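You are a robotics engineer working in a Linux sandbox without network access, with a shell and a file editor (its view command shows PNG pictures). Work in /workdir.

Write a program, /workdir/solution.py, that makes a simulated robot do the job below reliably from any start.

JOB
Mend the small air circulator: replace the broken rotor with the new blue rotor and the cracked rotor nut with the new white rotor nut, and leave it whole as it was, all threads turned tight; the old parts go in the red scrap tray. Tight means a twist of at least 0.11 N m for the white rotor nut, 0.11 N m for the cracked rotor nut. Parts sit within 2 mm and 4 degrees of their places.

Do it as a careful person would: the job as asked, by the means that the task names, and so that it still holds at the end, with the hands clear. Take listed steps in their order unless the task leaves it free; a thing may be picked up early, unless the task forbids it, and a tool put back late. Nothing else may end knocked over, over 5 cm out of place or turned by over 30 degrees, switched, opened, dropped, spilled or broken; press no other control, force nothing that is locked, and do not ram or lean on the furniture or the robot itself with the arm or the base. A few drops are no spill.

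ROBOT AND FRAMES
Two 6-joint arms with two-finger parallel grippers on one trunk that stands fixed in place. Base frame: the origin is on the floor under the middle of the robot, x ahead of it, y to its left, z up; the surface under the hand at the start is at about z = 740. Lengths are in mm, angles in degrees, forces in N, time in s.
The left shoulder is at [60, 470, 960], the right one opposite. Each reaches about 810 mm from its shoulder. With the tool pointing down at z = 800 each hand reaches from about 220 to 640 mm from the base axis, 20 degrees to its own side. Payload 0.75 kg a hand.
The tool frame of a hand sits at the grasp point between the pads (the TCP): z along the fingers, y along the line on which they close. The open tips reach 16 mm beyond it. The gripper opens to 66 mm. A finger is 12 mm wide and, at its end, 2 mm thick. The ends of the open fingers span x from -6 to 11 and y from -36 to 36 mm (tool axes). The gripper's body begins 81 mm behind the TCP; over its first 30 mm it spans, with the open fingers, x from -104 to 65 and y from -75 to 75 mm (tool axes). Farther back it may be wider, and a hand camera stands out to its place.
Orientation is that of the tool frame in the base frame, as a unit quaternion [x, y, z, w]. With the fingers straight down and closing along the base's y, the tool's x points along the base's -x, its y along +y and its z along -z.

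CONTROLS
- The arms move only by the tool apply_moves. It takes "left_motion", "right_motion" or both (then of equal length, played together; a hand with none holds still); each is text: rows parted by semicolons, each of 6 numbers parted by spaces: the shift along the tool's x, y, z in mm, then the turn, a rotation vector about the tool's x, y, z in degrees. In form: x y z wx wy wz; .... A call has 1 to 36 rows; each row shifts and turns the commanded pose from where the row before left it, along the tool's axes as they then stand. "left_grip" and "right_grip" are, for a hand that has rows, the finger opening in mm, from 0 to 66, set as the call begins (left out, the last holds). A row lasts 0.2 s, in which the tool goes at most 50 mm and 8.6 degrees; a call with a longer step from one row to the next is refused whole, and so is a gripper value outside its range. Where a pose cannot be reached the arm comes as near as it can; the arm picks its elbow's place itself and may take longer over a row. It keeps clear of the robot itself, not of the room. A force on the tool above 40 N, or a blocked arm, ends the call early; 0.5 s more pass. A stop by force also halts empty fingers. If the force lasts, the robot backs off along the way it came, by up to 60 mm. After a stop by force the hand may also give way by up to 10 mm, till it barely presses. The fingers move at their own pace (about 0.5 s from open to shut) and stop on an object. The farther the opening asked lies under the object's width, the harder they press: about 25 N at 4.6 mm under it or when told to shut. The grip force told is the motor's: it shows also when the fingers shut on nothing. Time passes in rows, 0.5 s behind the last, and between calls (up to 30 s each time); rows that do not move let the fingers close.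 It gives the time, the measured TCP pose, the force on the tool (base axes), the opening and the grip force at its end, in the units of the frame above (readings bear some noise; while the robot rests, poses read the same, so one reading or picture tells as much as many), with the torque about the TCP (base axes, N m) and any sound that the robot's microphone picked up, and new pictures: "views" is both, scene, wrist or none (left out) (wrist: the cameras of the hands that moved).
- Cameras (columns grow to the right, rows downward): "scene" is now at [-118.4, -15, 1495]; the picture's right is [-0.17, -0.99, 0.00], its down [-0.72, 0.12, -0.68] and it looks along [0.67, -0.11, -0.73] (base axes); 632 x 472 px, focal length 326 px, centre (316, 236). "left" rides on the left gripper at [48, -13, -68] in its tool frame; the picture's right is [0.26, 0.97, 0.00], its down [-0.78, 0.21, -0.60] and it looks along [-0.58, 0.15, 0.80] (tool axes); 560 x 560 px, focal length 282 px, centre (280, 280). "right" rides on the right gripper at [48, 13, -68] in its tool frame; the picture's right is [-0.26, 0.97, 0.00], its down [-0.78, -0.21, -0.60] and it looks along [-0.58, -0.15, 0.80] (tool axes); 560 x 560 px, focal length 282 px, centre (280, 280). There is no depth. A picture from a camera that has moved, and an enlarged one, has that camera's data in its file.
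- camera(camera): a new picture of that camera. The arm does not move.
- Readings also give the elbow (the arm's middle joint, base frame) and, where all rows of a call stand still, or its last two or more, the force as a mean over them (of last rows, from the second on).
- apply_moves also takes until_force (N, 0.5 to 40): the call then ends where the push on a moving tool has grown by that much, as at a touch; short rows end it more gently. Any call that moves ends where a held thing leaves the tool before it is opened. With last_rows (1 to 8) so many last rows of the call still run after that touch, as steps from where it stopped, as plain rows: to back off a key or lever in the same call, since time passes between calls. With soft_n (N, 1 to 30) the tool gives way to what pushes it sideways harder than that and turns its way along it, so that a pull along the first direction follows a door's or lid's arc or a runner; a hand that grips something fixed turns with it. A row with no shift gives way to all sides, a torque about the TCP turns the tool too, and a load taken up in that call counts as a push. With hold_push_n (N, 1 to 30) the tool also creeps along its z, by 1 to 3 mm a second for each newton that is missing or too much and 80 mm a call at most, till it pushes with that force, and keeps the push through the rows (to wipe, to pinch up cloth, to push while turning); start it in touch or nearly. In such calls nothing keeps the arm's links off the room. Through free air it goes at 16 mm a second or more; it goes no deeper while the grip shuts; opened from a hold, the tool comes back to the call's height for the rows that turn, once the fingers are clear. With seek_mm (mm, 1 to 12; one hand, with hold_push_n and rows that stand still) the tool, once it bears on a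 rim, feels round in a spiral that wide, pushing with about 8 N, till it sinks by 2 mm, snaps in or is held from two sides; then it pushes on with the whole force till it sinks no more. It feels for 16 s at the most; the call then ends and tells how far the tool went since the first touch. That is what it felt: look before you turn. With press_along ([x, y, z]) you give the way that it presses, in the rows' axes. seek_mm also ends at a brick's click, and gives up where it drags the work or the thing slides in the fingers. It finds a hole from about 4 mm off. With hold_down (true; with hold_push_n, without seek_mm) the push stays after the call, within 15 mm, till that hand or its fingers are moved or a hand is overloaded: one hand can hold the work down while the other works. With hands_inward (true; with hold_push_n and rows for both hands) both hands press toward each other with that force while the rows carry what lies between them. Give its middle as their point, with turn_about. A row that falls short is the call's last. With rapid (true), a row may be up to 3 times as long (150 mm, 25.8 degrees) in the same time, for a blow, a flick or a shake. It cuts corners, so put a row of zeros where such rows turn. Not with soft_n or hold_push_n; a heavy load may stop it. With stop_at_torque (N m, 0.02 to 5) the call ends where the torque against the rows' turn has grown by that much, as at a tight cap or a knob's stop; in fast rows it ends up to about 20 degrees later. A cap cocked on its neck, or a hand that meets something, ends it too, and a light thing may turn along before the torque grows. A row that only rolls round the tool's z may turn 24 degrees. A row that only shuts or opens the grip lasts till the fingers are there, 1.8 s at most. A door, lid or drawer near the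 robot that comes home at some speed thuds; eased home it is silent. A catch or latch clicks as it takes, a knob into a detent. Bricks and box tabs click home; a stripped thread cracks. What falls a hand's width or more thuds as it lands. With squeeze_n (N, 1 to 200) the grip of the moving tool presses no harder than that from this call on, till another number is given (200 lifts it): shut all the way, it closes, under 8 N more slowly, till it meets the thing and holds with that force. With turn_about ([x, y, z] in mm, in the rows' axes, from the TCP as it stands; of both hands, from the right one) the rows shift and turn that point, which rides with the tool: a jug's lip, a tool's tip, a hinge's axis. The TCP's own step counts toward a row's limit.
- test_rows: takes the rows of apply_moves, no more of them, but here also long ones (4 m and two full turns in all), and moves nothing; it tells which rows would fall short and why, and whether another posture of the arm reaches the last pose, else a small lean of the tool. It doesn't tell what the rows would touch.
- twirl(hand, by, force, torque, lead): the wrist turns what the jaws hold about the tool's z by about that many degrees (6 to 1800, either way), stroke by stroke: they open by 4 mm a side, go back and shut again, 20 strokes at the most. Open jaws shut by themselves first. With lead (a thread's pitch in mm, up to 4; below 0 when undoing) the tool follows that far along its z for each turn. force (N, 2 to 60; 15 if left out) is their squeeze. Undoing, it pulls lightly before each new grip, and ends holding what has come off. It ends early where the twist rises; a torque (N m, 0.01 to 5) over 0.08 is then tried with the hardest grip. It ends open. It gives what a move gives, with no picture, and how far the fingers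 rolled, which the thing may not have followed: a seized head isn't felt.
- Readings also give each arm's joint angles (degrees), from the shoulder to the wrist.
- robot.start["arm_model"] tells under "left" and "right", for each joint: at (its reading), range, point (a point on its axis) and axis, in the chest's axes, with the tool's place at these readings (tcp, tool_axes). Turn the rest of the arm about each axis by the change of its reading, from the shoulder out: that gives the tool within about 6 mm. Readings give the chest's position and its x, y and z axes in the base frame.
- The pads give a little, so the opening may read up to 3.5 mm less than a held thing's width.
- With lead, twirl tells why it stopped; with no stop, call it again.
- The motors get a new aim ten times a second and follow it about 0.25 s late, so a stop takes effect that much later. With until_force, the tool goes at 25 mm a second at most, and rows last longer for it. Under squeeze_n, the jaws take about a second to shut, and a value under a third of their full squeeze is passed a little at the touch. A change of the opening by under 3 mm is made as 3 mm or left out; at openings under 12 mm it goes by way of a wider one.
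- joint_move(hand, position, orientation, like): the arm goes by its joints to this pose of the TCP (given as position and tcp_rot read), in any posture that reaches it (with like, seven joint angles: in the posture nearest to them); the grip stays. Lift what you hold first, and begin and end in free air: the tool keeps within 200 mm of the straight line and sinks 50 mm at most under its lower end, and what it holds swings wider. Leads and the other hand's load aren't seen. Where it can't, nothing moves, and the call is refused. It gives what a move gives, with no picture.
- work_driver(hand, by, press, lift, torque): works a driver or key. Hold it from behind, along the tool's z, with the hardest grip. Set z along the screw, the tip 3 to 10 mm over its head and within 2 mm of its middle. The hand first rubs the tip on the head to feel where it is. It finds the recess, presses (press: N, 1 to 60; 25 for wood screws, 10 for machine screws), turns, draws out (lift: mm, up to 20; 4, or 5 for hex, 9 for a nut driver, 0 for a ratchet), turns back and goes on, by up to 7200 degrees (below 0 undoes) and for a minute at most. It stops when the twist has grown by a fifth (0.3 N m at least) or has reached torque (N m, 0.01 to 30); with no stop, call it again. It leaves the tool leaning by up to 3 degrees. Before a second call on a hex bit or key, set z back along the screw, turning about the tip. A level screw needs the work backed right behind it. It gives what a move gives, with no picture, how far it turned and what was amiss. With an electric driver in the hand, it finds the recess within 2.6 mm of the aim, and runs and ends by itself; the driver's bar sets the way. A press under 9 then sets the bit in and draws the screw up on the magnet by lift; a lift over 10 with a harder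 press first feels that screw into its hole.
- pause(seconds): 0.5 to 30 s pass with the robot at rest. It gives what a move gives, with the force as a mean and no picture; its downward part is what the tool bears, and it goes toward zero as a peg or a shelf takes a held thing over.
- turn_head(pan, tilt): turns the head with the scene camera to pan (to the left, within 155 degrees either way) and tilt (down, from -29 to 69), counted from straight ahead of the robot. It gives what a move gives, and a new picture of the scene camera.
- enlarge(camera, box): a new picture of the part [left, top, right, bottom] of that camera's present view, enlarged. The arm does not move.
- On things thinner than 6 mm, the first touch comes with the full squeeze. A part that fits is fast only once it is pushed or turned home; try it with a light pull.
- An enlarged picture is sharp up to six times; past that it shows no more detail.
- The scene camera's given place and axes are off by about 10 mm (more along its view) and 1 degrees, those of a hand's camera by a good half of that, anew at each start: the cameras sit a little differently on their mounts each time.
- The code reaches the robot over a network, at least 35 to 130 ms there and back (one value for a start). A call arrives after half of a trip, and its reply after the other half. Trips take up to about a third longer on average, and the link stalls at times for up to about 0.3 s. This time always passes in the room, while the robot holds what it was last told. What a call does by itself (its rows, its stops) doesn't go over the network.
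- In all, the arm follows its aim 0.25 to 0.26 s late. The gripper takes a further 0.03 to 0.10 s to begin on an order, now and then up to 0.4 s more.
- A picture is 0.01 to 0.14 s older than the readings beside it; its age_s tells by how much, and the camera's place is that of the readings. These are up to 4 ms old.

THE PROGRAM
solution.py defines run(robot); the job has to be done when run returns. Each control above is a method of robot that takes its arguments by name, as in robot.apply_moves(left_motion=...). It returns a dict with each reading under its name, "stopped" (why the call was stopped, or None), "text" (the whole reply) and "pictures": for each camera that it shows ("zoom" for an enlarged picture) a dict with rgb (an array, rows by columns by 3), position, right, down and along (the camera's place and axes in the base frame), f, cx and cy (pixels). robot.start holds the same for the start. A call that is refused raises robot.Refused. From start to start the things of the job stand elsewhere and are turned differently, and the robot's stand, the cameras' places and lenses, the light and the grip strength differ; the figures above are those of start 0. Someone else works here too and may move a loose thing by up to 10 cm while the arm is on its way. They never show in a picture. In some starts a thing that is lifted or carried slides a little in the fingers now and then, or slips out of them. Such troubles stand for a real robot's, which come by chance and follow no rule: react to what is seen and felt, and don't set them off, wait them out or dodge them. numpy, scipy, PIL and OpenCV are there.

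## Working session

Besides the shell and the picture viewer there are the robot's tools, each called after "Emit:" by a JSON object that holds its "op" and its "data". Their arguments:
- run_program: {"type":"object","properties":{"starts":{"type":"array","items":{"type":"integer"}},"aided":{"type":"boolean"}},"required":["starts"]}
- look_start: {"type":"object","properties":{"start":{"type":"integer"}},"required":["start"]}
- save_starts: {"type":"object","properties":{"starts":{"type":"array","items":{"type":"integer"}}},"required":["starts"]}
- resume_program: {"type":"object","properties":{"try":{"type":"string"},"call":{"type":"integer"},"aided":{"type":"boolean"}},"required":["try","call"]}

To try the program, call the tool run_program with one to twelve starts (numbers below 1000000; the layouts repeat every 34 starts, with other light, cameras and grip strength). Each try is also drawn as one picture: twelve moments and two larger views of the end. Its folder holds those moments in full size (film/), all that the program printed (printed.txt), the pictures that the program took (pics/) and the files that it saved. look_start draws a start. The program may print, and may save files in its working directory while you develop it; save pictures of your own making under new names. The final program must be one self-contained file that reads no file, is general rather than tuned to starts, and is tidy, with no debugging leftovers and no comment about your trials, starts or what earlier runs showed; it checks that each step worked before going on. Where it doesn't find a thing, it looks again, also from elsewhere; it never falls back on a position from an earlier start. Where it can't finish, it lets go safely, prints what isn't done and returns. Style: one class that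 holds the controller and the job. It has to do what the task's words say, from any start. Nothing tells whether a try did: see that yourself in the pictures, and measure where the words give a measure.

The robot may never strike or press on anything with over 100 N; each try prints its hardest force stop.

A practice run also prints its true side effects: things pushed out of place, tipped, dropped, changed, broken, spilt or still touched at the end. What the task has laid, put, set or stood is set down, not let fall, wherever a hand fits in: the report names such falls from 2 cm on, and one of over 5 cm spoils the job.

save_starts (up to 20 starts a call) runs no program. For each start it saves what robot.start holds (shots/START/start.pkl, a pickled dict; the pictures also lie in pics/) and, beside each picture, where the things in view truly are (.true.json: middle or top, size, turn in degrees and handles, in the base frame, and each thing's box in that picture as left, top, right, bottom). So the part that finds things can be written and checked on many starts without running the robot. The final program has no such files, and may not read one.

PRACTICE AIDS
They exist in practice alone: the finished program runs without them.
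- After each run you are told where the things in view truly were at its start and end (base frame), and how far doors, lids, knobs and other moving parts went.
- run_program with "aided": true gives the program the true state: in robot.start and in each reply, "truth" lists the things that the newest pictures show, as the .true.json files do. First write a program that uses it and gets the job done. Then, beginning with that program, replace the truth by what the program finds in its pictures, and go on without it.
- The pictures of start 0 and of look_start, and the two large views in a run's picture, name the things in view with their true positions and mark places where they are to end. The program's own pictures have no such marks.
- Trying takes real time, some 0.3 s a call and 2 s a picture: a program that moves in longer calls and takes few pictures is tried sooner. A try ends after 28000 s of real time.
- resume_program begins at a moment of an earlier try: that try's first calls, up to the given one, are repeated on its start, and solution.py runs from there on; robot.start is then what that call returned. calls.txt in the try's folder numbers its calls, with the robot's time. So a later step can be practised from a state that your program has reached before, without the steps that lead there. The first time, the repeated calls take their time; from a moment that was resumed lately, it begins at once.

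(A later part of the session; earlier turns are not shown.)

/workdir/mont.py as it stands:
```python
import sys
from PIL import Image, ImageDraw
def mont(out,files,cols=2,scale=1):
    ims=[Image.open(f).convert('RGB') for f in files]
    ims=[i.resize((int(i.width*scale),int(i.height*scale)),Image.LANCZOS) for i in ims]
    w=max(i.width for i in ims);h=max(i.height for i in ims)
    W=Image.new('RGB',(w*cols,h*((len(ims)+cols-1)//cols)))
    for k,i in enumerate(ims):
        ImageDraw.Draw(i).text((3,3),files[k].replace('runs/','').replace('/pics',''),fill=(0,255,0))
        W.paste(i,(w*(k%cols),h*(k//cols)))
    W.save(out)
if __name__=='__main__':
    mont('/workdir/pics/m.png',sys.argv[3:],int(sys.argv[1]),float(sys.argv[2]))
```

```bash
cd /workdir && cat mk.sh && cat dev/tail.py dev/res.py dev/y2.py && cat sum.sh f.sh && cat dev/sub.py && cat dev/off.py && cat dev/s1.py
```

```text
#!/bin/bash
# mk.sh experiment : build a development solution.py
cd /workdir; cat src/head.py src/motion.py src/vision.py src/parts.py $(ls src/job.py 2>/dev/null) dev/tail.py dev/res.py dev/$1.py > solution.py; python3 -m py_compile solution.py

import pickle, sys, time, traceback, os
np.set_printoptions(precision=1,suppress=True,linewidth=200)
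class Logged:
    def __init__(self, robot):
        self._r=robot; self.start=robot.start; self.Refused=robot.Refused
        self.log=[('start',{},self._strip(robot.start),None)]; self.tag=None; self.base=0
    def _strip(self,r):
        d=dict(r)
        if d.get('pictures'): d['pictures']={c:{k:v for k,v in p.items() if k!='rgb'} for c,p in d['pictures'].items()}
        return d
    def n(self): return self.base+len(self.log)-1
    def __getattr__(self,n):
        f=getattr(self._r,n)
        def g(**k):
            r=f(**k); self.log.append((n,k,self._strip(r),self.tag))
            if r.get('stopped'): print('  STOP',self.n(),n,r['stopped'][:110])
            snd=[l for l in r.get('text','').split('\n') if 'sound' in l.lower() or 'heard' in l.lower()]
            if snd: print('  SOUND',self.n(),r.get('heard'))
            return r
        return g
    def save(self): pickle.dump(self.log,open('log.pkl','wb'))
def things(s): return [s.fan,s.tray,*s.holders,*s.parts]
def dump(s,name='state'):
    T=things(s)
    d=dict(head=s.head_error,origin=s.origin,greys=s.greys,true0=s.true0,n=s.robot.n(),arms=[{k:v for k,v in vars(a).items() if k!='held'}|{'held':[i for i,t in enumerate(T) if t is a.held]} for a in s.arms],
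           things=[{k:v for k,v in vars(t).items() if k in('pose','state','level','proud','refuted','in_hand','lean','latched')} for t in T])
    pickle.dump(d,open(name+'.pkl','wb'));print('== dump',name,'call',s.robot.n(),'t',s.now['t'])
def load(s,f):
    d=pickle.load(open('/workdir/runs/'+f+'.pkl','rb'));T=things(s);s.origin,s.greys,s.true0=d['origin'],d['greys'],d['true0']
    s.head_error=d.get('head',np.eye(4))
    if s.robot: s.robot.base=d['n']
    for t,x in zip(T,d['things']): vars(t).update(x)
    for a,x in zip(s.arms,d['arms']): vars(a).update(x);a.wound=x.get('wound',0);a.friction=x.get('friction',FRICTION.copy());a.held=T[x['held'][0]] if x['held'] else None
TN={'guard':'front guard',"fan's rim":'small fan body','fan':'small fan body','scrap tray':'red scrap tray'}
def truth(s,name,near=None):
    L=[(np.r_[t['centre'][:2],t['foot_top_z'][0]]-s.true0,t['yaw'],t['tilt']) for t in s.robot.log[-1][2].get('truth',[]) if t['name']==TN.get(name,name) and 'centre' in t]
    if near is not None: L=sorted(L,key=lambda x:norm(x[0]-near))[:1]
    return ' '.join('%s y%d t%d'%(p.round().astype(int).tolist(),y+90,t) for p,y,t in L)
def tr(s,*names):
    s.call('camera',camera='scene');return ' | '.join(n+' '+truth(s,n) for n in names)
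def ps(P): return '%s y%.1f t%.1f'%(P[:3,3],turn_of(P),np.degrees(np.arccos(min(1,P[2,2]))))
def st(s,a,p=np.zeros(3)):
    return '%d pt %s lag %s F %s Mz %.2f gap %.1f'%(s.robot.n(),carry(s.tool(a),p),a.command-s.aim_for(a,a.q),np.array(s.now[a.name+'_wrist_force']),s.now[a.name+'_ft_torque'][2],a.gap)
def spy(s,verbose=True):
    last={};M=Mender
    def match(view,relative,shape,*a,**k):
        r=M.match(s,view,relative,shape,*a,**k);last.update(r=r,view=view,shape=shape,rs=last.get('rs',[])[-3:]+[r]);return r
    def show():
        r=last['r'];return 'h%d s%.2f o%.0f'%(r.hits,r.share,r.odds)
    def save(tag):
        v,r=last['view'],last['r'];im=np.clip(v.image*s.greys[v.camera],0,255)[...,::-1].astype(np.uint8).copy()
        for u in s.project(v,carry(r.pose,last['shape'](inv(r.pose)[:3,3])[:,:3])):
            if abs(u).max()<2000: cv2.circle(im,(int(u[0]),int(u[1])),1,(0,255,0) if s.shown(v,u) else (0,0,255),-1)
        cv2.imwrite('o_%03d_%s.jpg'%(s.robot.n(),tag.replace(' ','_')),im)
        raw=np.clip(v.image*s.greys[v.camera],0,255)[...,::-1].round().astype(np.uint8)
        pickle.dump(dict(view={k:x for k,x in vars(v).items() if k not in('image','hidden')},png=cv2.imencode('.png',raw)[1],hid=cv2.imencode('.png',v.hidden)[1],grey=s.greys[v.camera],tag=tag,pose=r.pose,before=last.get('before')),open('o_%03d.pkl'%s.robot.n(),'wb'))
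    def locate(view,thing,span):
        last['before']=dict(pose=thing.pose,level=thing.level,span=span,states=[p.state for p in s.parts])
        ok=M.locate(s,view,thing,span)
        save(thing.name)
        print('  ',s.robot.n(),'loc' if ok else 'NOLOC',thing.name,show(),ps(view.pose@last['r'].pose),'T',truth(s,thing.name,(s.fan if thing is s.rim else thing).pose[:3,3]));return ok
    def measure_hold(arm):
        p=arm.held;b=p.in_hand;last['before']=dict(in_hand=b,lens=s.lens(arm,arm.fit),states=[p.state for p in s.parts]);ok=M.measure_hold(s,arm);save('held '+p.name)
        print('  ',s.robot.n(),'hold' if ok else 'NOHOLD',p.name,show(),'d',step_of(p.in_hand@inv(b))[3:],p.in_hand[:3,3]-b[:3,3],ps(s.tool(arm)@p.in_hand),'T',truth(s,p.name,(s.tool(arm)@p.in_hand)[:3,3]));return ok
    def sight_scene(arm,view):
        last['before']=None;ok=M.sight_scene(s,arm,view);save('cal');print('%s%d/%.2f'%('' if ok else 'NO',last['r'].hits,last['r'].share),end=' ');return ok
    def search(t):
        M.search(s,t);print('   search',t.name,ps(t.pose),'T',truth(s,t.name))
    def plan(arm,part,places,leans=range(0,51,5)):
        return M.plan(s,arm,part,places,leans)
    def approach(arm,part,heading,lean,roll=0):
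        print('  ',s.robot.n(),'approach',arm.name,part.name,'hd %.0f lean %d roll %d'%(heading,lean,roll));M.approach(s,arm,part,heading,lean,roll)
    def shut_on(arm,part):
        try: M.shut_on(s,arm,part)
        finally:
            if part.state!='fitted' or 'nut' not in part.name or VERBOSE: print('   shut',st(s,arm,s.pinch(part)))
    def creep(arm,point,goal,push=0):
        r=M.creep(s,arm,point,goal,push)
        if sys._getframe(1).f_code.co_name=='lower': lows.append('%.1f/%.1f'%(carry(s.tool(arm),point)[2],s.now[arm.name+'_wrist_force'][2]))
        elif sys._getframe(1).f_code.co_name!='settle': print('  ',s.robot.n(),'creep',goal,push,'err',carry(s.tool(arm),point)-goal,'Fz',s.now[arm.name+'_wrist_force'][2])
        else: errs.append(carry(s.tool(arm),point)-goal)
        return r
    errs=[];lows=[]
    def lower(arm,point,level,force,way=UP):
        lows.clear();a=carry(s.tool(arm),point);r=M.lower(s,arm,point,level,force,way)
        print('  ',s.robot.n(),'lower',a,'to %.1f/%d:'%(level,force),*lows,carry(s.tool(arm),point)[:2]);return r
    def settle(arm,point,goal,slack=.6,tries=10):
        errs.clear();e0=carry(s.tool(arm),point)-goal;r=M.settle(s,arm,point,goal,slack,tries)
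        if slack<.6: print('   settle',e0,len(errs),*errs[-2:],'fr',(arm.friction*100).astype(int))
        return r
    def twist(nut,end,push=0,pace=21):
        start=-s.right.q[5];r=M.twist(s,nut,end,push,pace)
        if s.right.gap<30 and abs(end-start)<12 and s.now['right_ft_torque'][2]<np.median(s.twists+[.08])+.1: print('%.2f'%s.now['right_ft_torque'][2],end=' ')
        elif s.right.gap<30 or nut is s.guard: print('   tw',s.robot.n(),'%.0f'%(end-start),'p%.1f'%nut.proud,carry(s.tool(s.right),s.pinch(nut))-nut.pose[:3,3],'Mz',s.now['right_ft_torque'][2],'j6 %.2f'%((s.right.command-s.right.q)[5]),tr(s,nut.name,'fan') if VERBOSE and 'white' in nut.name else '')
        return r
    def slide_fan(target,effort):
        print('  ',s.robot.n(),'slide',ps(s.fan.pose),'->',ps(target),effort);M.slide_fan(s,target,effort)
    def let_go(part):
        if part is s.guard: print('   slid',st(s,s.right,s.pinch(part)),tr(s,'fan','guard'))
        M.let_go(s,part)
    def lose(arm):
        print('   LOSE',arm.held.name,ps(s.tool(arm)@arm.held.in_hand));M.lose(s,arm)
    for f in (slide_fan,let_go,lose,match,locate,measure_hold,sight_scene,search,approach,shut_on,creep,twist,settle,lower): setattr(s,f.__name__,f)
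VERBOSE=False
def go(s,first=0,last=99):
    for k,(name,step) in list(enumerate(s.steps()))[first:last]:
        print('##',k,name)
        def noisy():
            try: step()
            except Setback as e:
                print('  SETBACK',s.robot.n(),[(p.name,p.state,ps(p.pose),truth(s,p.name)) for p in s.parts if p.state=='missing' or p.name in str(e) and 'slipped' in str(e)]);raise
        if not s.attempt(name,noisy): print('GAVE UP');return
        dump(s,'s%02d'%(k+1))
    for a in s.arms: s.park(a)
def run(robot):
    r=Logged(robot); out=sys.stdout; sys.stdout=open('out.txt','w',buffering=1); t0=time.time()
    try:
        s=Mender(r);spy(s);s.true0=np.array([[*t['centre'][:2],749] for t in s.now.get('truth',[]) if t['name']=='small fan body']+[[0,0,749]])[0]
        main(s)
    except Exception: traceback.print_exc(file=sys.stdout)
    finally: print('real time',round(time.time()-t0),'cpu',round(time.process_time()));r.save(); sys.stdout.close(); sys.stdout=out
import glob
def resume(s):
    """find the dump that matches this moment"""
    if s.now['t']<1: return 0
    L=[]
    for f in sorted(glob.glob('/workdir/runs/*/s[01]*.pkl'))[::-1]:
        d=pickle.load(open(f,'rb'));L.append((abs(d['arms'][1]['q']-s.right.q).max()+abs(d['arms'][0]['q']-s.left.q).max(),len(L),f))
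    e,_,f=min(L);print('resumed',f[14:],e)
    if e>2: raise Exception('no dump')
    load(s,f[14:-4]);return int(f[-6:-4])
def main(s):
    go(s,resume(s),LAST)
LAST=99;VERBOSE=False
#!/bin/bash
# sum.sh batch : one line per trouble
for d in /workdir/runs/$1_*; do echo "=== ${d##*/} $(grep '^##' $d/out.txt | tail -1) $(grep '^== dump' $d/out.txt | tail -1 | cut -d' ' -f3-)"; awk '/^##/{k=$2} /^While|STOP|GAVE|Error|LOSE|NOLOC|NOHOLD|thud|crack[^e]/{print "  ["k"]",$0}' $d/out.txt | sed 's/  */ /g; s/\[ /[/g' | cut -c1-${2:-150} | head -${3:-14}; done
#!/bin/bash
# f.sh run from to [width]
echo "=== $1"; sed 's/lag \[[^]]*\]//; s/  */ /g; s/\[ /[/g; s/\(\.[0-9]\)[0-9]\{5,\}/\1/g' /workdir/runs/$1/out.txt | awk "/^## $2 /{p=1} /^## $3 /{p=0} p" | cut -c1-${4:-170}
def sub(p,*pairs):
    p='/workdir/src/%s.py'%p if '/' not in p else p
    t=open(p).read()
    for a,b in zip(pairs[::2],pairs[1::2]):
        assert t.count(a)==1,(p,t.count(a),a)
        t=t.replace(a,b)
    open(p,'w').write(t)
def cut(p,a,b,new):
    p='/workdir/src/%s.py'%p if '/' not in p else p
    t=open(p).read();i=t.index(a);j=t.index(b,i);open(p,'w').write(t[:i]+new+t[j:])
"""offline helpers"""
import sys,pickle,glob,subprocess,numpy as np,cv2
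sys.path.insert(0,'/workdir')
src=''.join(open('/workdir/src/%s.py'%n).read() for n in('head','motion','vision','parts','job'))+open('/workdir/dev/tail.py').read()
exec(src)
def mk(run):
    L=pickle.load(open('/workdir/runs/%s/log.pkl'%run,'rb'))
    st=L[0][2]
    if 'arm_model' not in st: st=dict(st,arm_model=pickle.load(open('/workdir/shots/0/start.pkl','rb'))['arm_model'])
    s=Mender(SimpleNamespace(start=st));s.robot=None
    return s,L
def lview(f):
    d=pickle.load(open(f,'rb'));v=SimpleNamespace(**d['view']);v.image=cv2.imdecode(d['png'],1)[...,::-1].astype(np.float32)/d['grey'];v.hidden=cv2.imdecode(d['hid'],0);return d,v
def pintruth(s):
    s.call('camera',camera='scene') if 0 else None
    P=[t for t in s.now.get('truth',[]) if t['name']=='guard pin' and 'centre' in t]
    P=sorted(P,key=lambda t:t['centre'][2])[:1]
    return (np.array(P[0]['centre'])-s.true0-HOLDERS[1]-[0,0,13],P[0]['yaw'],P[0]['tilt']) if P else (np.full(3,99),0,0)
def main(s):
    V={0:'A',2:'A',3:'A',9:'A',11:'B',14:'B',21:'B',23:'B',4:'B',24:'C',12:'C',34:'C'}
    k=int(os.getcwd().split('start')[-1].split('/')[0]) if 'start' in os.getcwd() else None
    rng=np.random.default_rng(int(abs(s.now['right_position'][0])*10))
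    v=VARIANT
    s.park(s.left);s.park(s.right);s.find_fan();s.calibrate(s.right,RIGHT_OUTLOOKS);print();s.park(s.right)
    s.search(s.new_nut)
    arm,pin,holder=s.right,s.pins[0],s.holders[1]
    if not s.attempt('pin',partial(s.draw_pin,pin,holder)): return
    plan=s.plan(arm,pin,[pin.pose[:3,3]]);s.approach(arm,pin,plan.headings[0],plan.lean)
    point=s.pinch(pin);home=pin.pose[:3,3]*[1,1,0]
    M=Mender;print('VARIANT',v)
    for n in range(40):
        y0=pintruth(s)[1]
        s.set_grip(arm,pin.width+5)
        M.settle(s,arm,point,home+np.r_[rng.normal(0,.5,2),20],.7,3)
        M.lower(s,arm,point,17.4,3);s.relax(arm);low=carry(s.tool(arm),point)
        s.set_grip(arm,0,**({} if v=='A' else {'squeeze_n':6}))
        a=pintruth(s);g1=arm.gap;st1=s.stop
        s.creep=lambda *a,**k:M.creep(s,*a,**k)
        for pull in (0,2,4):
            s.creep(arm,point,low+5*UP,-pull)
            if carry(s.tool(arm),point)[2]>low[2]+3: break
        if v!='A': s.set_grip(arm,0,squeeze_n=200)
        b=pintruth(s);g2=arm.gap;drop=carry(s.tool(arm),point)[2]-b[0][2]
        M.lower(s,arm,point,drop+(-1 if v=='B' else 1.8),3 if v=='B' else 5)
        c=pintruth(s)
        if v!='A':
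            s.relax(arm);s.set_grip(arm,0,squeeze_n=5);s.set_grip(arm,pin.width+4)
        s.set_grip(arm,pin.width+14)
        d=pintruth(s)
        print('cyc',n,'low %.1f g %.1f %.1f drop %.1f'%(low[2],g1,g2,drop),a[0],b[0],c[0],d[0],'dy',d[1]-y0,st1[:20],s.stop[:20])
        if norm(d[0])>2.5 or st1 or abs(a[0][2])>4: print('GLITCH',n);break
```

View /workdir/start0/pics/000_scene.png

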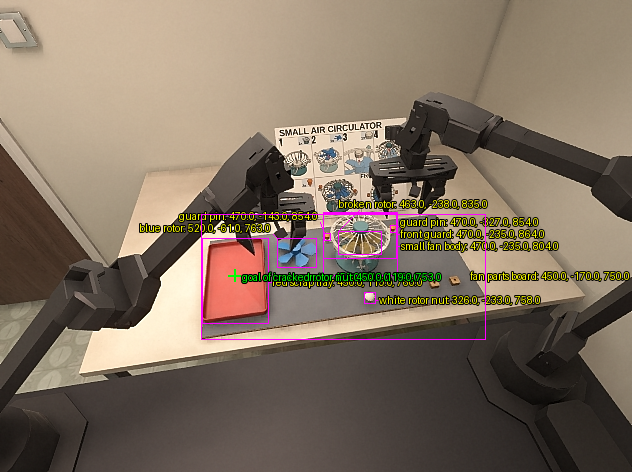

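```bash
cd /workdir && cp -r src src_v4 && for s in 7 26 33 30; do ./f.sh 057_start$s 1 7 150 | grep -E "===|##|slide|slid|approach|While|tw " | awk '!/tw /||c++<6' | head -44; done
```

```text
=== 057_start7
## 1 drawing the fan into easy reach
 61 slide [0. 0. 0.] y0.0 t0.0 -> [-32.7 -35.2 -0. ] y47.1 t0.0 4
 61 approach right guard hd 23 lean 8 roll 0
 slid 73 pt [-42. -26.4 132.1] F [4.5 9.2 -1.8] Mz -0.16 gap 40.8 fan [-43, -26, 0] y50 t0 | guard [-42, -26, 94] y50 t0
## 2 drawing the first guard pin
 80 approach right guard pin hd 50 lean 0 roll 0
## 3 drawing the second guard pin
 119 approach right guard pin hd 51 lean 0 roll 0
## 4 lifting off the guard
 163 approach right guard hd 50 lean 0 roll 0
## 5 unscrewing the cracked nut
 183 approach right cracked rotor nut hd 49 lean 0 roll -14
 tw 194 29 p0.0 [0.8 0.1 9.9] Mz -0.09 j6 -0.35 
 200 approach right cracked rotor nut hd 49 lean 0 roll -135
 tw 210 272 p0.0 [-0.1 -0.5 12. ] Mz -0.08 j6 -0.25 
 tw 221 270 p0.8 [0. 0.3 11.1] Mz -0.1 j6 -0.45 
 tw 228 270 p1.5 [0.1 0.1 10.6] Mz -0.1 j6 -0.55 
 tw 237 270 p2.2 [1.5 0.5 11. ] Mz -0.07 j6 -0.35 
 tw 245 270 p3.0 [0.7 0.4 11.2] Mz -0.11 j6 -0.55 
## 6 putting the cracked nut in the tray
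While putting the cracked nut in the tray: the right hand finds no way to hold the cracked rotor nut.
While putting the cracked nut in the tray: the right hand finds no way to hold the cracked rotor nut.
While putting the cracked nut in the tray: the right hand finds no way to hold the cracked rotor nut.
While putting the cracked nut in the tray: the right hand finds no way to hold the cracked rotor nut.
=== 057_start26
## 1 drawing the fan into easy reach
 61 slide [0. 0. 0.] y0.0 t0.0 -> [-38.9 -40.2 -0. ] y45.9 t0.0 4
 61 approach right guard hd 22 lean 12 roll 0
 slid 69 pt [-50.9 -22.5 144.3] F [4. 11.1 1.3] Mz -0.17 gap 40.6 fan [-47, -3, -18] y47 t14 | guard [-49, -18, 76] y47 t14
 79 slide [-44.1 11.2 -0.4] y46.4 t0.3 -> [-38.9 -40.2 -0. ] y45.9 t0.0 4.5
 79 approach right guard hd 57 lean 4 roll 0
 slid 92 pt [-53.8 -18.3 142.5] F [4.3 13.9 1.6] Mz -0.24 gap 40.2 fan [-51, -5, -14] y45 t10 | guard [-53, -17, 82] y45 t10
 99 slide [-48. 5.4 -0.3] y44.2 t0.2 -> [-38.9 -40.2 -0. ] y45.9 t0.0 5
 99 approach right guard hd 36 lean 2 roll 0
 slid 111 pt [-43.4 -30.9 135.9] F [8.9 12.7 -1.8] Mz -0.07 gap 40.2 fan [-41, -26, -3] y49 t4 | guard [-42, -30, 92] y49 t3
 118 slide [-39.3 -23. -0.1] y48.8 t0.4 -> [-38.9 -40.2 -0. ] y45.9 t0.0 5.5
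 118 approach right guard hd 51 lean 0 roll 0
 slid 131 pt [-41.9 -32.5 131.4] F [7. 11.6 -2.9] Mz -0.04 gap 40.6 fan [-42, -32, 0] y45 t0 | guard [-42, -33, 94] y45 t0
## 2 drawing the first guard pin
 138 approach right guard pin hd 45 lean 0 roll 0
## 3 drawing the second guard pin
 179 approach right guard pin hd 45 lean 0 roll 0
## 4 lifting off the guard
 216 approach right guard hd 45 lean 0 roll 0
## 5 unscrewing the cracked nut
 238 approach right cracked rotor nut hd 47 lean 0 roll -14
 tw 248 28 p0.0 [0.8 -0.6 8.5] Mz -0.08 j6 -0.45 
 257 approach right cracked rotor nut hd 47 lean 0 roll -135
 tw 267 270 p0.0 [0.1 -0.9 12. ] Mz -0.09 j6 -0.25 
 tw 275 270 p0.8 [-0.3 -0.3 8.4] Mz -0.02 j6 -0.25 
 tw 286 270 p1.5 [0.6 -0.1 9.9] Mz -0.06 j6 -0.35 
 tw 297 270 p2.2 [2.9 -1. 9.7] Mz -0.06 j6 -0.45 
 tw 306 270 p3.0 [0.6 -0.3 9.8] Mz -0.06 j6 -0.25 
## 6 putting the cracked nut in the tray
While putting the cracked nut in the tray: the right hand finds no way to hold the cracked rotor nut.
While putting the cracked nut in the tray: the right hand finds no way to hold the cracked rotor nut.
While putting the cracked nut in the tray: the right hand finds no way to hold the cracked rotor nut.
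While putting the cracked nut in the tray: the right hand finds no way to hold the cracked rotor nut.
=== 057_start33
## 1 drawing the fan into easy reach
 61 slide [0. 0. 0.] y0.0 t0.0 -> [-32.8 -35. -0. ] y46.9 t0.0 4
 61 approach right guard hd 22 lean 8 roll 0
 slid 73 pt [-50. -18.9 135. ] F [2.4 11.7 -0.5] Mz -0.09 gap 40.8 fan [-50, -14, -4] y50 t3 | guard [-50, -17, 91] y50 t3
## 2 drawing the first guard pin
 80 approach right guard pin hd 50 lean 0 roll 0
## 3 drawing the second guard pin
 131 approach right guard pin hd 50 lean 0 roll 0
## 4 lifting off the guard
 169 approach right guard hd 51 lean 0 roll 0
## 5 unscrewing the cracked nut
 193 approach right cracked rotor nut hd 50 lean 0 roll -14
 tw 204 31 p0.0 [0.5 -0.2 11.3] Mz -0.08 j6 -0.35 
 213 approach right cracked rotor nut hd 50 lean 0 roll -135
 tw 225 273 p0.0 [1.8 -0.5 13.7] Mz -0.04 j6 -0.15 
 tw 236 270 p0.8 [-0.5 -1.2 6.6] Mz -0.03 j6 -0.35 
 tw 245 270 p1.5 [0.8 0.1 10.9] Mz -0.07 j6 -0.25 
 tw 256 270 p2.2 [0.8 -0.1 12.3] Mz -0.06 j6 -0.35 
 tw 266 270 p3.0 [-0.1 -0. 6.8] Mz -0.09 j6 -0.35 
## 6 putting the cracked nut in the tray
While putting the cracked nut in the tray: the right hand finds no way to hold the cracked rotor nut.
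While putting the cracked nut in the tray: the right hand finds no way to hold the cracked rotor nut.
While putting the cracked nut in the tray: the right hand finds no way to hold the cracked rotor nut.
While putting the cracked nut in the tray: the right hand finds no way to hold the cracked rotor nut.
=== 057_start30
## 1 drawing the fan into easy reach
 61 slide [0. 0. 0.] y0.0 t0.0 -> [-38.8 -20.8 -0. ] y28.2 t0.0 4
 61 approach right guard hd 12 lean 8 roll 0
 slid 70 pt [-38.6 -3.7 138.2] F [10.2 8.9 -3.3] Mz -0.09 gap 40.0 fan [-35, 2, -7] y31 t6 | guard [-39, -4, 88] y31 t6
 77 slide [-31.5 7.6 -0.2] y30.9 t0.4 -> [-38.8 -20.8 -0. ] y28.2 t0.0 4.5
 77 approach right guard hd 35 lean 0 roll 0
 slid 88 pt [-42.7 -5.5 137.5] F [9.4 10.8 -2.3] Mz -0.25 gap 40.3 fan [-40, -1, -5] y26 t4 | guard [-42, -5, 90] y26 t4
 95 slide [-37.9 2.5 -0.1] y26.4 t0.2 -> [-38.8 -20.8 -0. ] y28.2 t0.0 5
 95 approach right guard hd 23 lean 0 roll 0
 slid 108 pt [-37.9 -9.9 132.7] F [11.5 9.2 -2.1] Mz 0.08 gap 40.3 fan [-38, -9, -1] y31 t1 | guard [-39, -10, 93] y31 t1
## 2 drawing the first guard pin
 115 approach right guard pin hd 31 lean 0 roll 0
## 3 drawing the second guard pin
 177 approach right guard pin hd 31 lean 0 roll 0
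## 4 lifting off the guard
 223 approach right guard hd 31 lean 0 roll 0
## 5 unscrewing the cracked nut
 247 approach right cracked rotor nut hd 29 lean 0 roll -14
 tw 256 32 p0.0 [1.4 0.1 11.4] Mz -0.1 j6 -0.45 
 262 approach right cracked rotor nut hd 29 lean 0 roll -135
 tw 273 274 p0.0 [0.5 -1.5 9.8] Mz -0.12 j6 -0.35 
 tw 284 270 p0.8 [0.4 -0.3 8.7] Mz -0.09 j6 -0.25 
 tw 292 270 p1.5 [1. -0.3 10.5] Mz -0.04 j6 -0.45 
 tw 300 270 p2.2 [-0. 0.2 10.4] Mz -0.06 j6 -0.45 
 tw 311 270 p3.0 [1.8 -0.7 12.3] Mz -0.11 j6 -0.55 
## 6 putting the cracked nut in the tray
 376 approach left cracked rotor nut hd -55 lean 5 roll 0
```

```bash
cd /workdir && ./f.sh 057_start9 2 5 190; ./f.sh 057_start9 11 14 190 | head -70
```

```text
=== 057_start9
## 2 drawing the first guard pin
 61 approach right guard pin hd 0 lean 0 roll 0
 65 loc fan h35 s1.00 o0 [-0.1 0.3 -0.2] y0.1 t0.0 T [0, 0, 0] y0 t0
 66 loc guard pin h37 s0.97 o0 [0. -91.7 93.2] y0.1 t0.0 T [0, -92, 93] y0 t0
 77 lower [0.7 -91.3 115.3] to 106.3/8: 113.8/0.0 110.9/0.6 109.2/0.7 109.1/4.3 109.0/7.0 108.9/7.8 108.8/12.5 [0.3 -91.9]
 shut 78 pt [0.7 -91.4 108.8] F [-3.7 -1.8 10.1] Mz 0.03 gap 14.1
 79 creep [0.3 -91.9 113.8] 0 err [-1.2 -0. -4.8] Fz -7.3
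 80 creep [0.3 -91.9 113.8] -2 err [-1.7 -0. -4.5] Fz -7.1
 81 creep [0.3 -91.9 113.8] -4 err [-1.1 0.7 -3.7] Fz -8.0
 82 creep [0.3 -91.9 113.8] -6 err [-1.7 0.9 -3. ] Fz -9.0
 83 creep [0.3 -91.9 113.8] -8 err [-2.6 1.3 -2.7] Fz -10.3
 84 lower [-2.3 -90.5 111.1] to 108.8/3: 108.7/0.3 [-2.7 -92. ]
 89 lower [-2.3 -93.9 108.9] to 106.3/12: 108.8/3.1 108.7/7.4 108.5/9.7 108.4/14.3 [-2.9 -93.8]
 shut 90 pt [-3.2 -92.5 108.5] F [-2.1 0.9 11.3] Mz 0.02 gap 14.1
 SOUND 91 pop
 91 creep [-2.9 -93.8 113.4] 0 err [-1.4 1.1 -2.4] Fz -3.9
 92 creep [-2.9 -93.8 113.4] -2 err [-1.5 1. -1.2] Fz -4.3
 97 hold guard pin h21 s1.00 o1 d [0.2 -0.9 0. ] [2.5 -0. 1.7] [-135. -245.6 23.3] y10.6 t0.6 T [-135, -246, 23] y11 t1
 98 NOLOC pin holder h13 s0.50 o0 [-132.5 -244.8 0. ] y-0.0 t0.0 T 
 SETBACK 98 []
While drawing the first guard pin: the pin holder isn't seen where it should be.
 103 hold guard pin h18 s0.86 o0 d [0.1 0.1 0. ] [0.1 -0. -0.1] [-130.6 -245.1 27.8] y11.1 t0.3 T [-131, -245, 28] y11 t1
 104 loc pin holder h36 s0.97 o0 [-130. -245.1 0.1] y-0.0 t0.0 T 
 settle [-4.2 -0.7 3. ] 5 [-1.6 -0.5 0.2] [0.3 -0.1 -0.1] fr [30 55 55 10 7 25]
 112 lower [-127.6 -244.7 14.5] to 10.6/3: 12.8/0.9 10.7/2.3 [-131. -245.4]
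 116 lower [-131. -245.4 10.7] to 2.6/5: 9.0/3.3 7.2/2.7 5.1/2.8 2.9/2.5 [-131.3 -245.2]
== dump s03 call 118 t 201.8
## 3 drawing the second guard pin
 118 approach right guard pin hd 0 lean 0 roll 0
 123 loc fan h48 s0.91 o1 [-1.1 0.5 0.2] y-1.2 t0.2 T [-1, -1, 0] y-1 t0
 124 loc guard pin h38 s1.00 o0 [1. 91.7 92.9] y-1.2 t0.0 T [1, 91, 93] y-1 t0
 134 lower [2.7 92.9 115. ] to 106.0/8: 113.9/0.5 111.6/1.2 110.2/0.6 109.4/1.5 109.2/5.2 109.2/7.9 109.1/9.3 [3.5 93.2]
 SOUND 135 pop
 shut 135 pt [3.9 91.4 108.9] F [-2. -3. 10.6] Mz -0.04 gap 13.7
 136 creep [3.5 93.2 114.1] 0 err [0.2 -1.7 -4.7] Fz -2.4
 137 creep [3.5 93.2 114.1] -2 err [-0. -1.5 -3.6] Fz -2.0
 138 creep [3.5 93.2 114.1] -4 err [0.2 -1.4 -3.5] Fz -3.2
 139 creep [3.5 93.2 114.1] -6 err [0.3 -1.4 -2.6] Fz -3.7
 140 creep [3.5 93.2 114.1] -8 err [1.2 0.6 3.9] Fz -1.7
 145 hold guard pin h18 s0.95 o0 d [-0.3 -0.7 0. ] [-0.2 0.2 -0.1] [-128.3 -185.1 25.8] y24.0 t0.7 T [-128, -185, 26] y22 t0
 146 loc pin holder h47 s1.00 o0 [-130. -185. 0.1] y-0.0 t0.0 T 
 settle [-1.7 -1.5 1.7] 7 [1.8 -0.2 -0. ] [-0.1 -0.4 -0.1] fr [37 55 55 10 7 25]
 157 lower [-128.1 -184.5 14.9] to 10.6/3: 13.3/1.5 11.9/1.6 11.0/4.4 [-131.1 -185.8]
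 163 lower [-131.1 -185.8 11. ] to 2.6/5: 10.4/6.0 9.0/2.9 7.6/3.0 5.4/2.7 4.0/3.6 3.0/4.0 [-131. -185.8]
== dump s04 call 165 t 265.2
## 4 lifting off the guard
 165 approach right guard hd -1 lean 0 roll 0
 169 loc fan's rim h90 s0.92 o0 [-1.2 0.8 -0.3] y-1.2 t0.1 T [-1, 0, 0] y-1 t0
 170 loc guard h40 s1.00 o0 [-1.3 1. 93.8] y-1.2 t0.0 T [-1, 1, 94] y-2 t0
 shut 173 pt [-1.3 1.3 132. ] F [-1.7 -2.3 1.1] Mz -0.05 gap 40.7
 178 hold guard h87 s0.88 o0 d [0.4 0.1 0.3] [-0.2 -0. -0.2] [-18. -420.5 19.9] y-0.2 t0.3 T [-18, -421, 20] y0 t0
== dump s05 call 181 t 293.2
=== 057_start9
## 11 fitting the guard
 564 loc fan's rim h85 s0.89 o0 [-2. -1.2 0. ] y-1.3 t0.2 T [-2, -2, 0] y-2 t0
 564 loc fan h133 s1.00 o0 [-2.1 -1.3 -0. ] y-2.1 t0.1 T [-2, -2, 0] y-2 t0
 564 approach right guard hd -0 lean 0 roll 0
 568 loc guard h42 s1.00 o0 [-19.2 -419.9 -9.5] y-0.1 t0.1 T [-19, -420, -9] y0 t0
 shut 572 pt [-17.3 -420.4 28.8] F [0.4 -0.4 -0.6] Mz 0.01 gap 40.7
 577 hold guard h96 s0.90 o0 d [0. -0.1 -0.2] [0. 0. -0.3] [-2. 0.1 116.9] y-2.0 t0.1 T [-2, 0, 117] y-2 t0
 settle [-1.1 -0.6 2.2] 2 [0.2 0.8 -0.2] [-0.2 0.3 0. ] fr [36 55 55 10 7 25]
 582 lower [-1.6 -0.5 104.3] to 99.5/3: 101.0/-0.3 99.7/0.0 [-3.3 -0.3]
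 586 lower [-3.3 -0.3 99.7] to 94.3/3: 98.8/1.6 98.3/1.8 95.0/-0.4 94.7/1.8 [-2.5 0.2]
 590 lower [-2.6 0.2 94.6] to 92.0/4: 94.8/3.5 94.8/4.9 94.6/7.3 [-2.5 0.4]
 597 loc fan's rim h80 s0.80 o0 [-2.3 0.5 -0. ] y-2.1 t0.0 T [-2, -1, 0] y-2 t0
 597 loc fan h100 s1.00 o1 [-2.1 0.6 -0.3] y-2.3 t0.2 T [-2, -1, 0] y-2 t0
== dump s12 call 597 t 972.4
## 12 fitting the second guard pin
 597 approach right guard pin hd 25 lean 0 roll 0
 601 loc guard pin h38 s1.00 o0 [-130.4 -185.3 1.4] y24.1 t0.0 T [-130, -186, 1] y21 t0
 609 lower [-130.7 -184.6 22.8] to 17.4/3: 20.6/1.4 18.1/0.9 17.0/8.1 [-130.5 -184.9]
 shut 611 pt [-129. -185.3 17.1] F [-1.7 -1.6 3.4] Mz 0.01 gap 14.1
 612 creep [-129.6 -185.1 22. ] 0 err [0.9 0.5 -0.4] Fz -4.3
 617 hold guard pin h22 s1.00 o0 d [0.2 2.2 -0. ] [0.4 -0. 1.3] [2.3 91.6 117.5] y-3.4 t2.1 T [2, 91, 117] y-7 t3
 618 loc fan h26 s0.72 o0 [-3.2 0.6 0.1] y-2.8 t0.0 T [-2, -1, 0] y-2 t0
 settle [-1.5 0.1 -1.2] 2 [1.5 -0.6 0.1] [0. -0.3 -0.2] fr [32 55 55 10 7 25]
 625 lower [1.7 92.5 106.4] to 102.7/3: 106.5/0.3 105.2/0.5 105.2/1.6 102.3/1.1 [0.2 91.7]
 632 lower [0.2 91.7 102.3] to 94.7/5: 102.4/-0.4 102.8/-0.7 101.3/0.4 99.8/1.7 98.7/1.5 97.8/2.8 94.4/2.5 [1.2 91.1]
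 638 loc fan h46 s0.92 o2 [-2.5 0.3 0.6] y-2.8 t0.4 T [-2, -1, 0] y-2 t0
 639 loc guard pin h38 s1.00 o1 [1.8 91.2 93.8] y-2.8 t0.1 T [2, 91, 94] y-15 t0
 652 lower [2.1 92. 122.5] to 113.7/8: 121.4/0.8 119.1/1.4 119.2/1.9 119.0/5.6 118.9/7.1 118.8/9.0 118.6/10.5 [2.2 91.9]
 SOUND 655 snap
 658 lower [2.2 91.9 118.6] to 113.7/16: 118.9/5.9 118.4/9.8 117.7/12.7 117.6/13.0 117.4/16.4 117.1/19.9 [2.7 93.4]
== dump s13 call 660 t 1052.4
## 13 fitting the first guard pin
 660 approach right guard pin hd 11 lean 0 roll 0
 665 loc guard pin h38 s1.00 o1 [-130.7 -245. 1.6] y10.5 t0.0 T [-130, -245, 1] y11 t0
 672 lower [-128.8 -244.5 24.4] to 17.4/3: 21.9/1.3 19.9/2.9 17.7/1.6 [-131.4 -244.6]
 shut 674 pt [-132.8 -245.1 17.9] F [-1.6 -1.7 0.1] Mz -0.01 gap 14.1
 675 creep [-132.8 -244.9 22.7] 0 err [0.1 -0.4 0.7] Fz -4.2
 680 hold guard pin h23 s1.00 o0 d [0.3 0.9 0. ] [-1.1 -0.1 0.7] [-7.5 -92.7 118.4] y-2.9 t1.0 T [-8, -93, 119] y-11 t1
 681 loc fan h33 s1.00 o0 [-3.1 -0.1 -0.1] y-3.3 t0.0 T [-3, -1, 0] y-3 t0
 settle [-1.5 0.9 2.2] 8 [-0.1 -1. -0.3] [-0.6 0.8 0.4] fr [29 55 55 10 10 25]
 693 lower [-8.5 -90.9 106.4] to 102.3/3: 106.2/0.9 104.5/0.8 102.1/1.3 [-9.3 -91.1]
 699 lower [-9.3 -91.1 102.1] to 94.3/5: 101.6/0.9 100.9/2.4 99.4/0.3 99.1/3.3 97.6/3.5 94.9/1.9 [-9. -92.3]
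 704 loc fan h30 s0.88 o0 [-2.2 -0.8 0.4] y-3.5 t0.1 T [-3, -1, 0] y-3 t0
 705 loc guard pin h38 s1.00 o2 [-8. -92.5 94. ] y-3.5 t0.1 T [-8, -93, 94] y-24 t0
 SOUND 712 snap
 714 lower [-7.8 -92.5 124.2] to 113.3/8: 122.7/1.0 121.0/1.9 120.3/2.1 119.0/3.8 117.8/4.2 117.7/8.5 117.7/11.0 [-7.7 -92.9]
== dump s14 call 716 t 1124.3
```

```bash
cd /workdir && ls runs/057_start9/ | grep -E "o_(168|170|178|568|577|597|638|639).*jpg"; python3 mont.py 3 0.8 runs/057_start9/o_170_guard.jpg runs/057_start9/o_178_held_guard.jpg runs/057_start9/o_568_guard.jpg runs/057_start9/o_577_held_guard.jpg runs/057_start9/o_597_fan.jpg runs/057_start9/o_639_guard_pin.jpg
```

```text
o_170_guard.jpg
o_178_held_guard.jpg
o_568_guard.jpg
o_577_held_guard.jpg
o_597_fan's_rim.jpg
o_597_fan.jpg
o_638_fan.jpg
o_639_guard_pin.jpg
```

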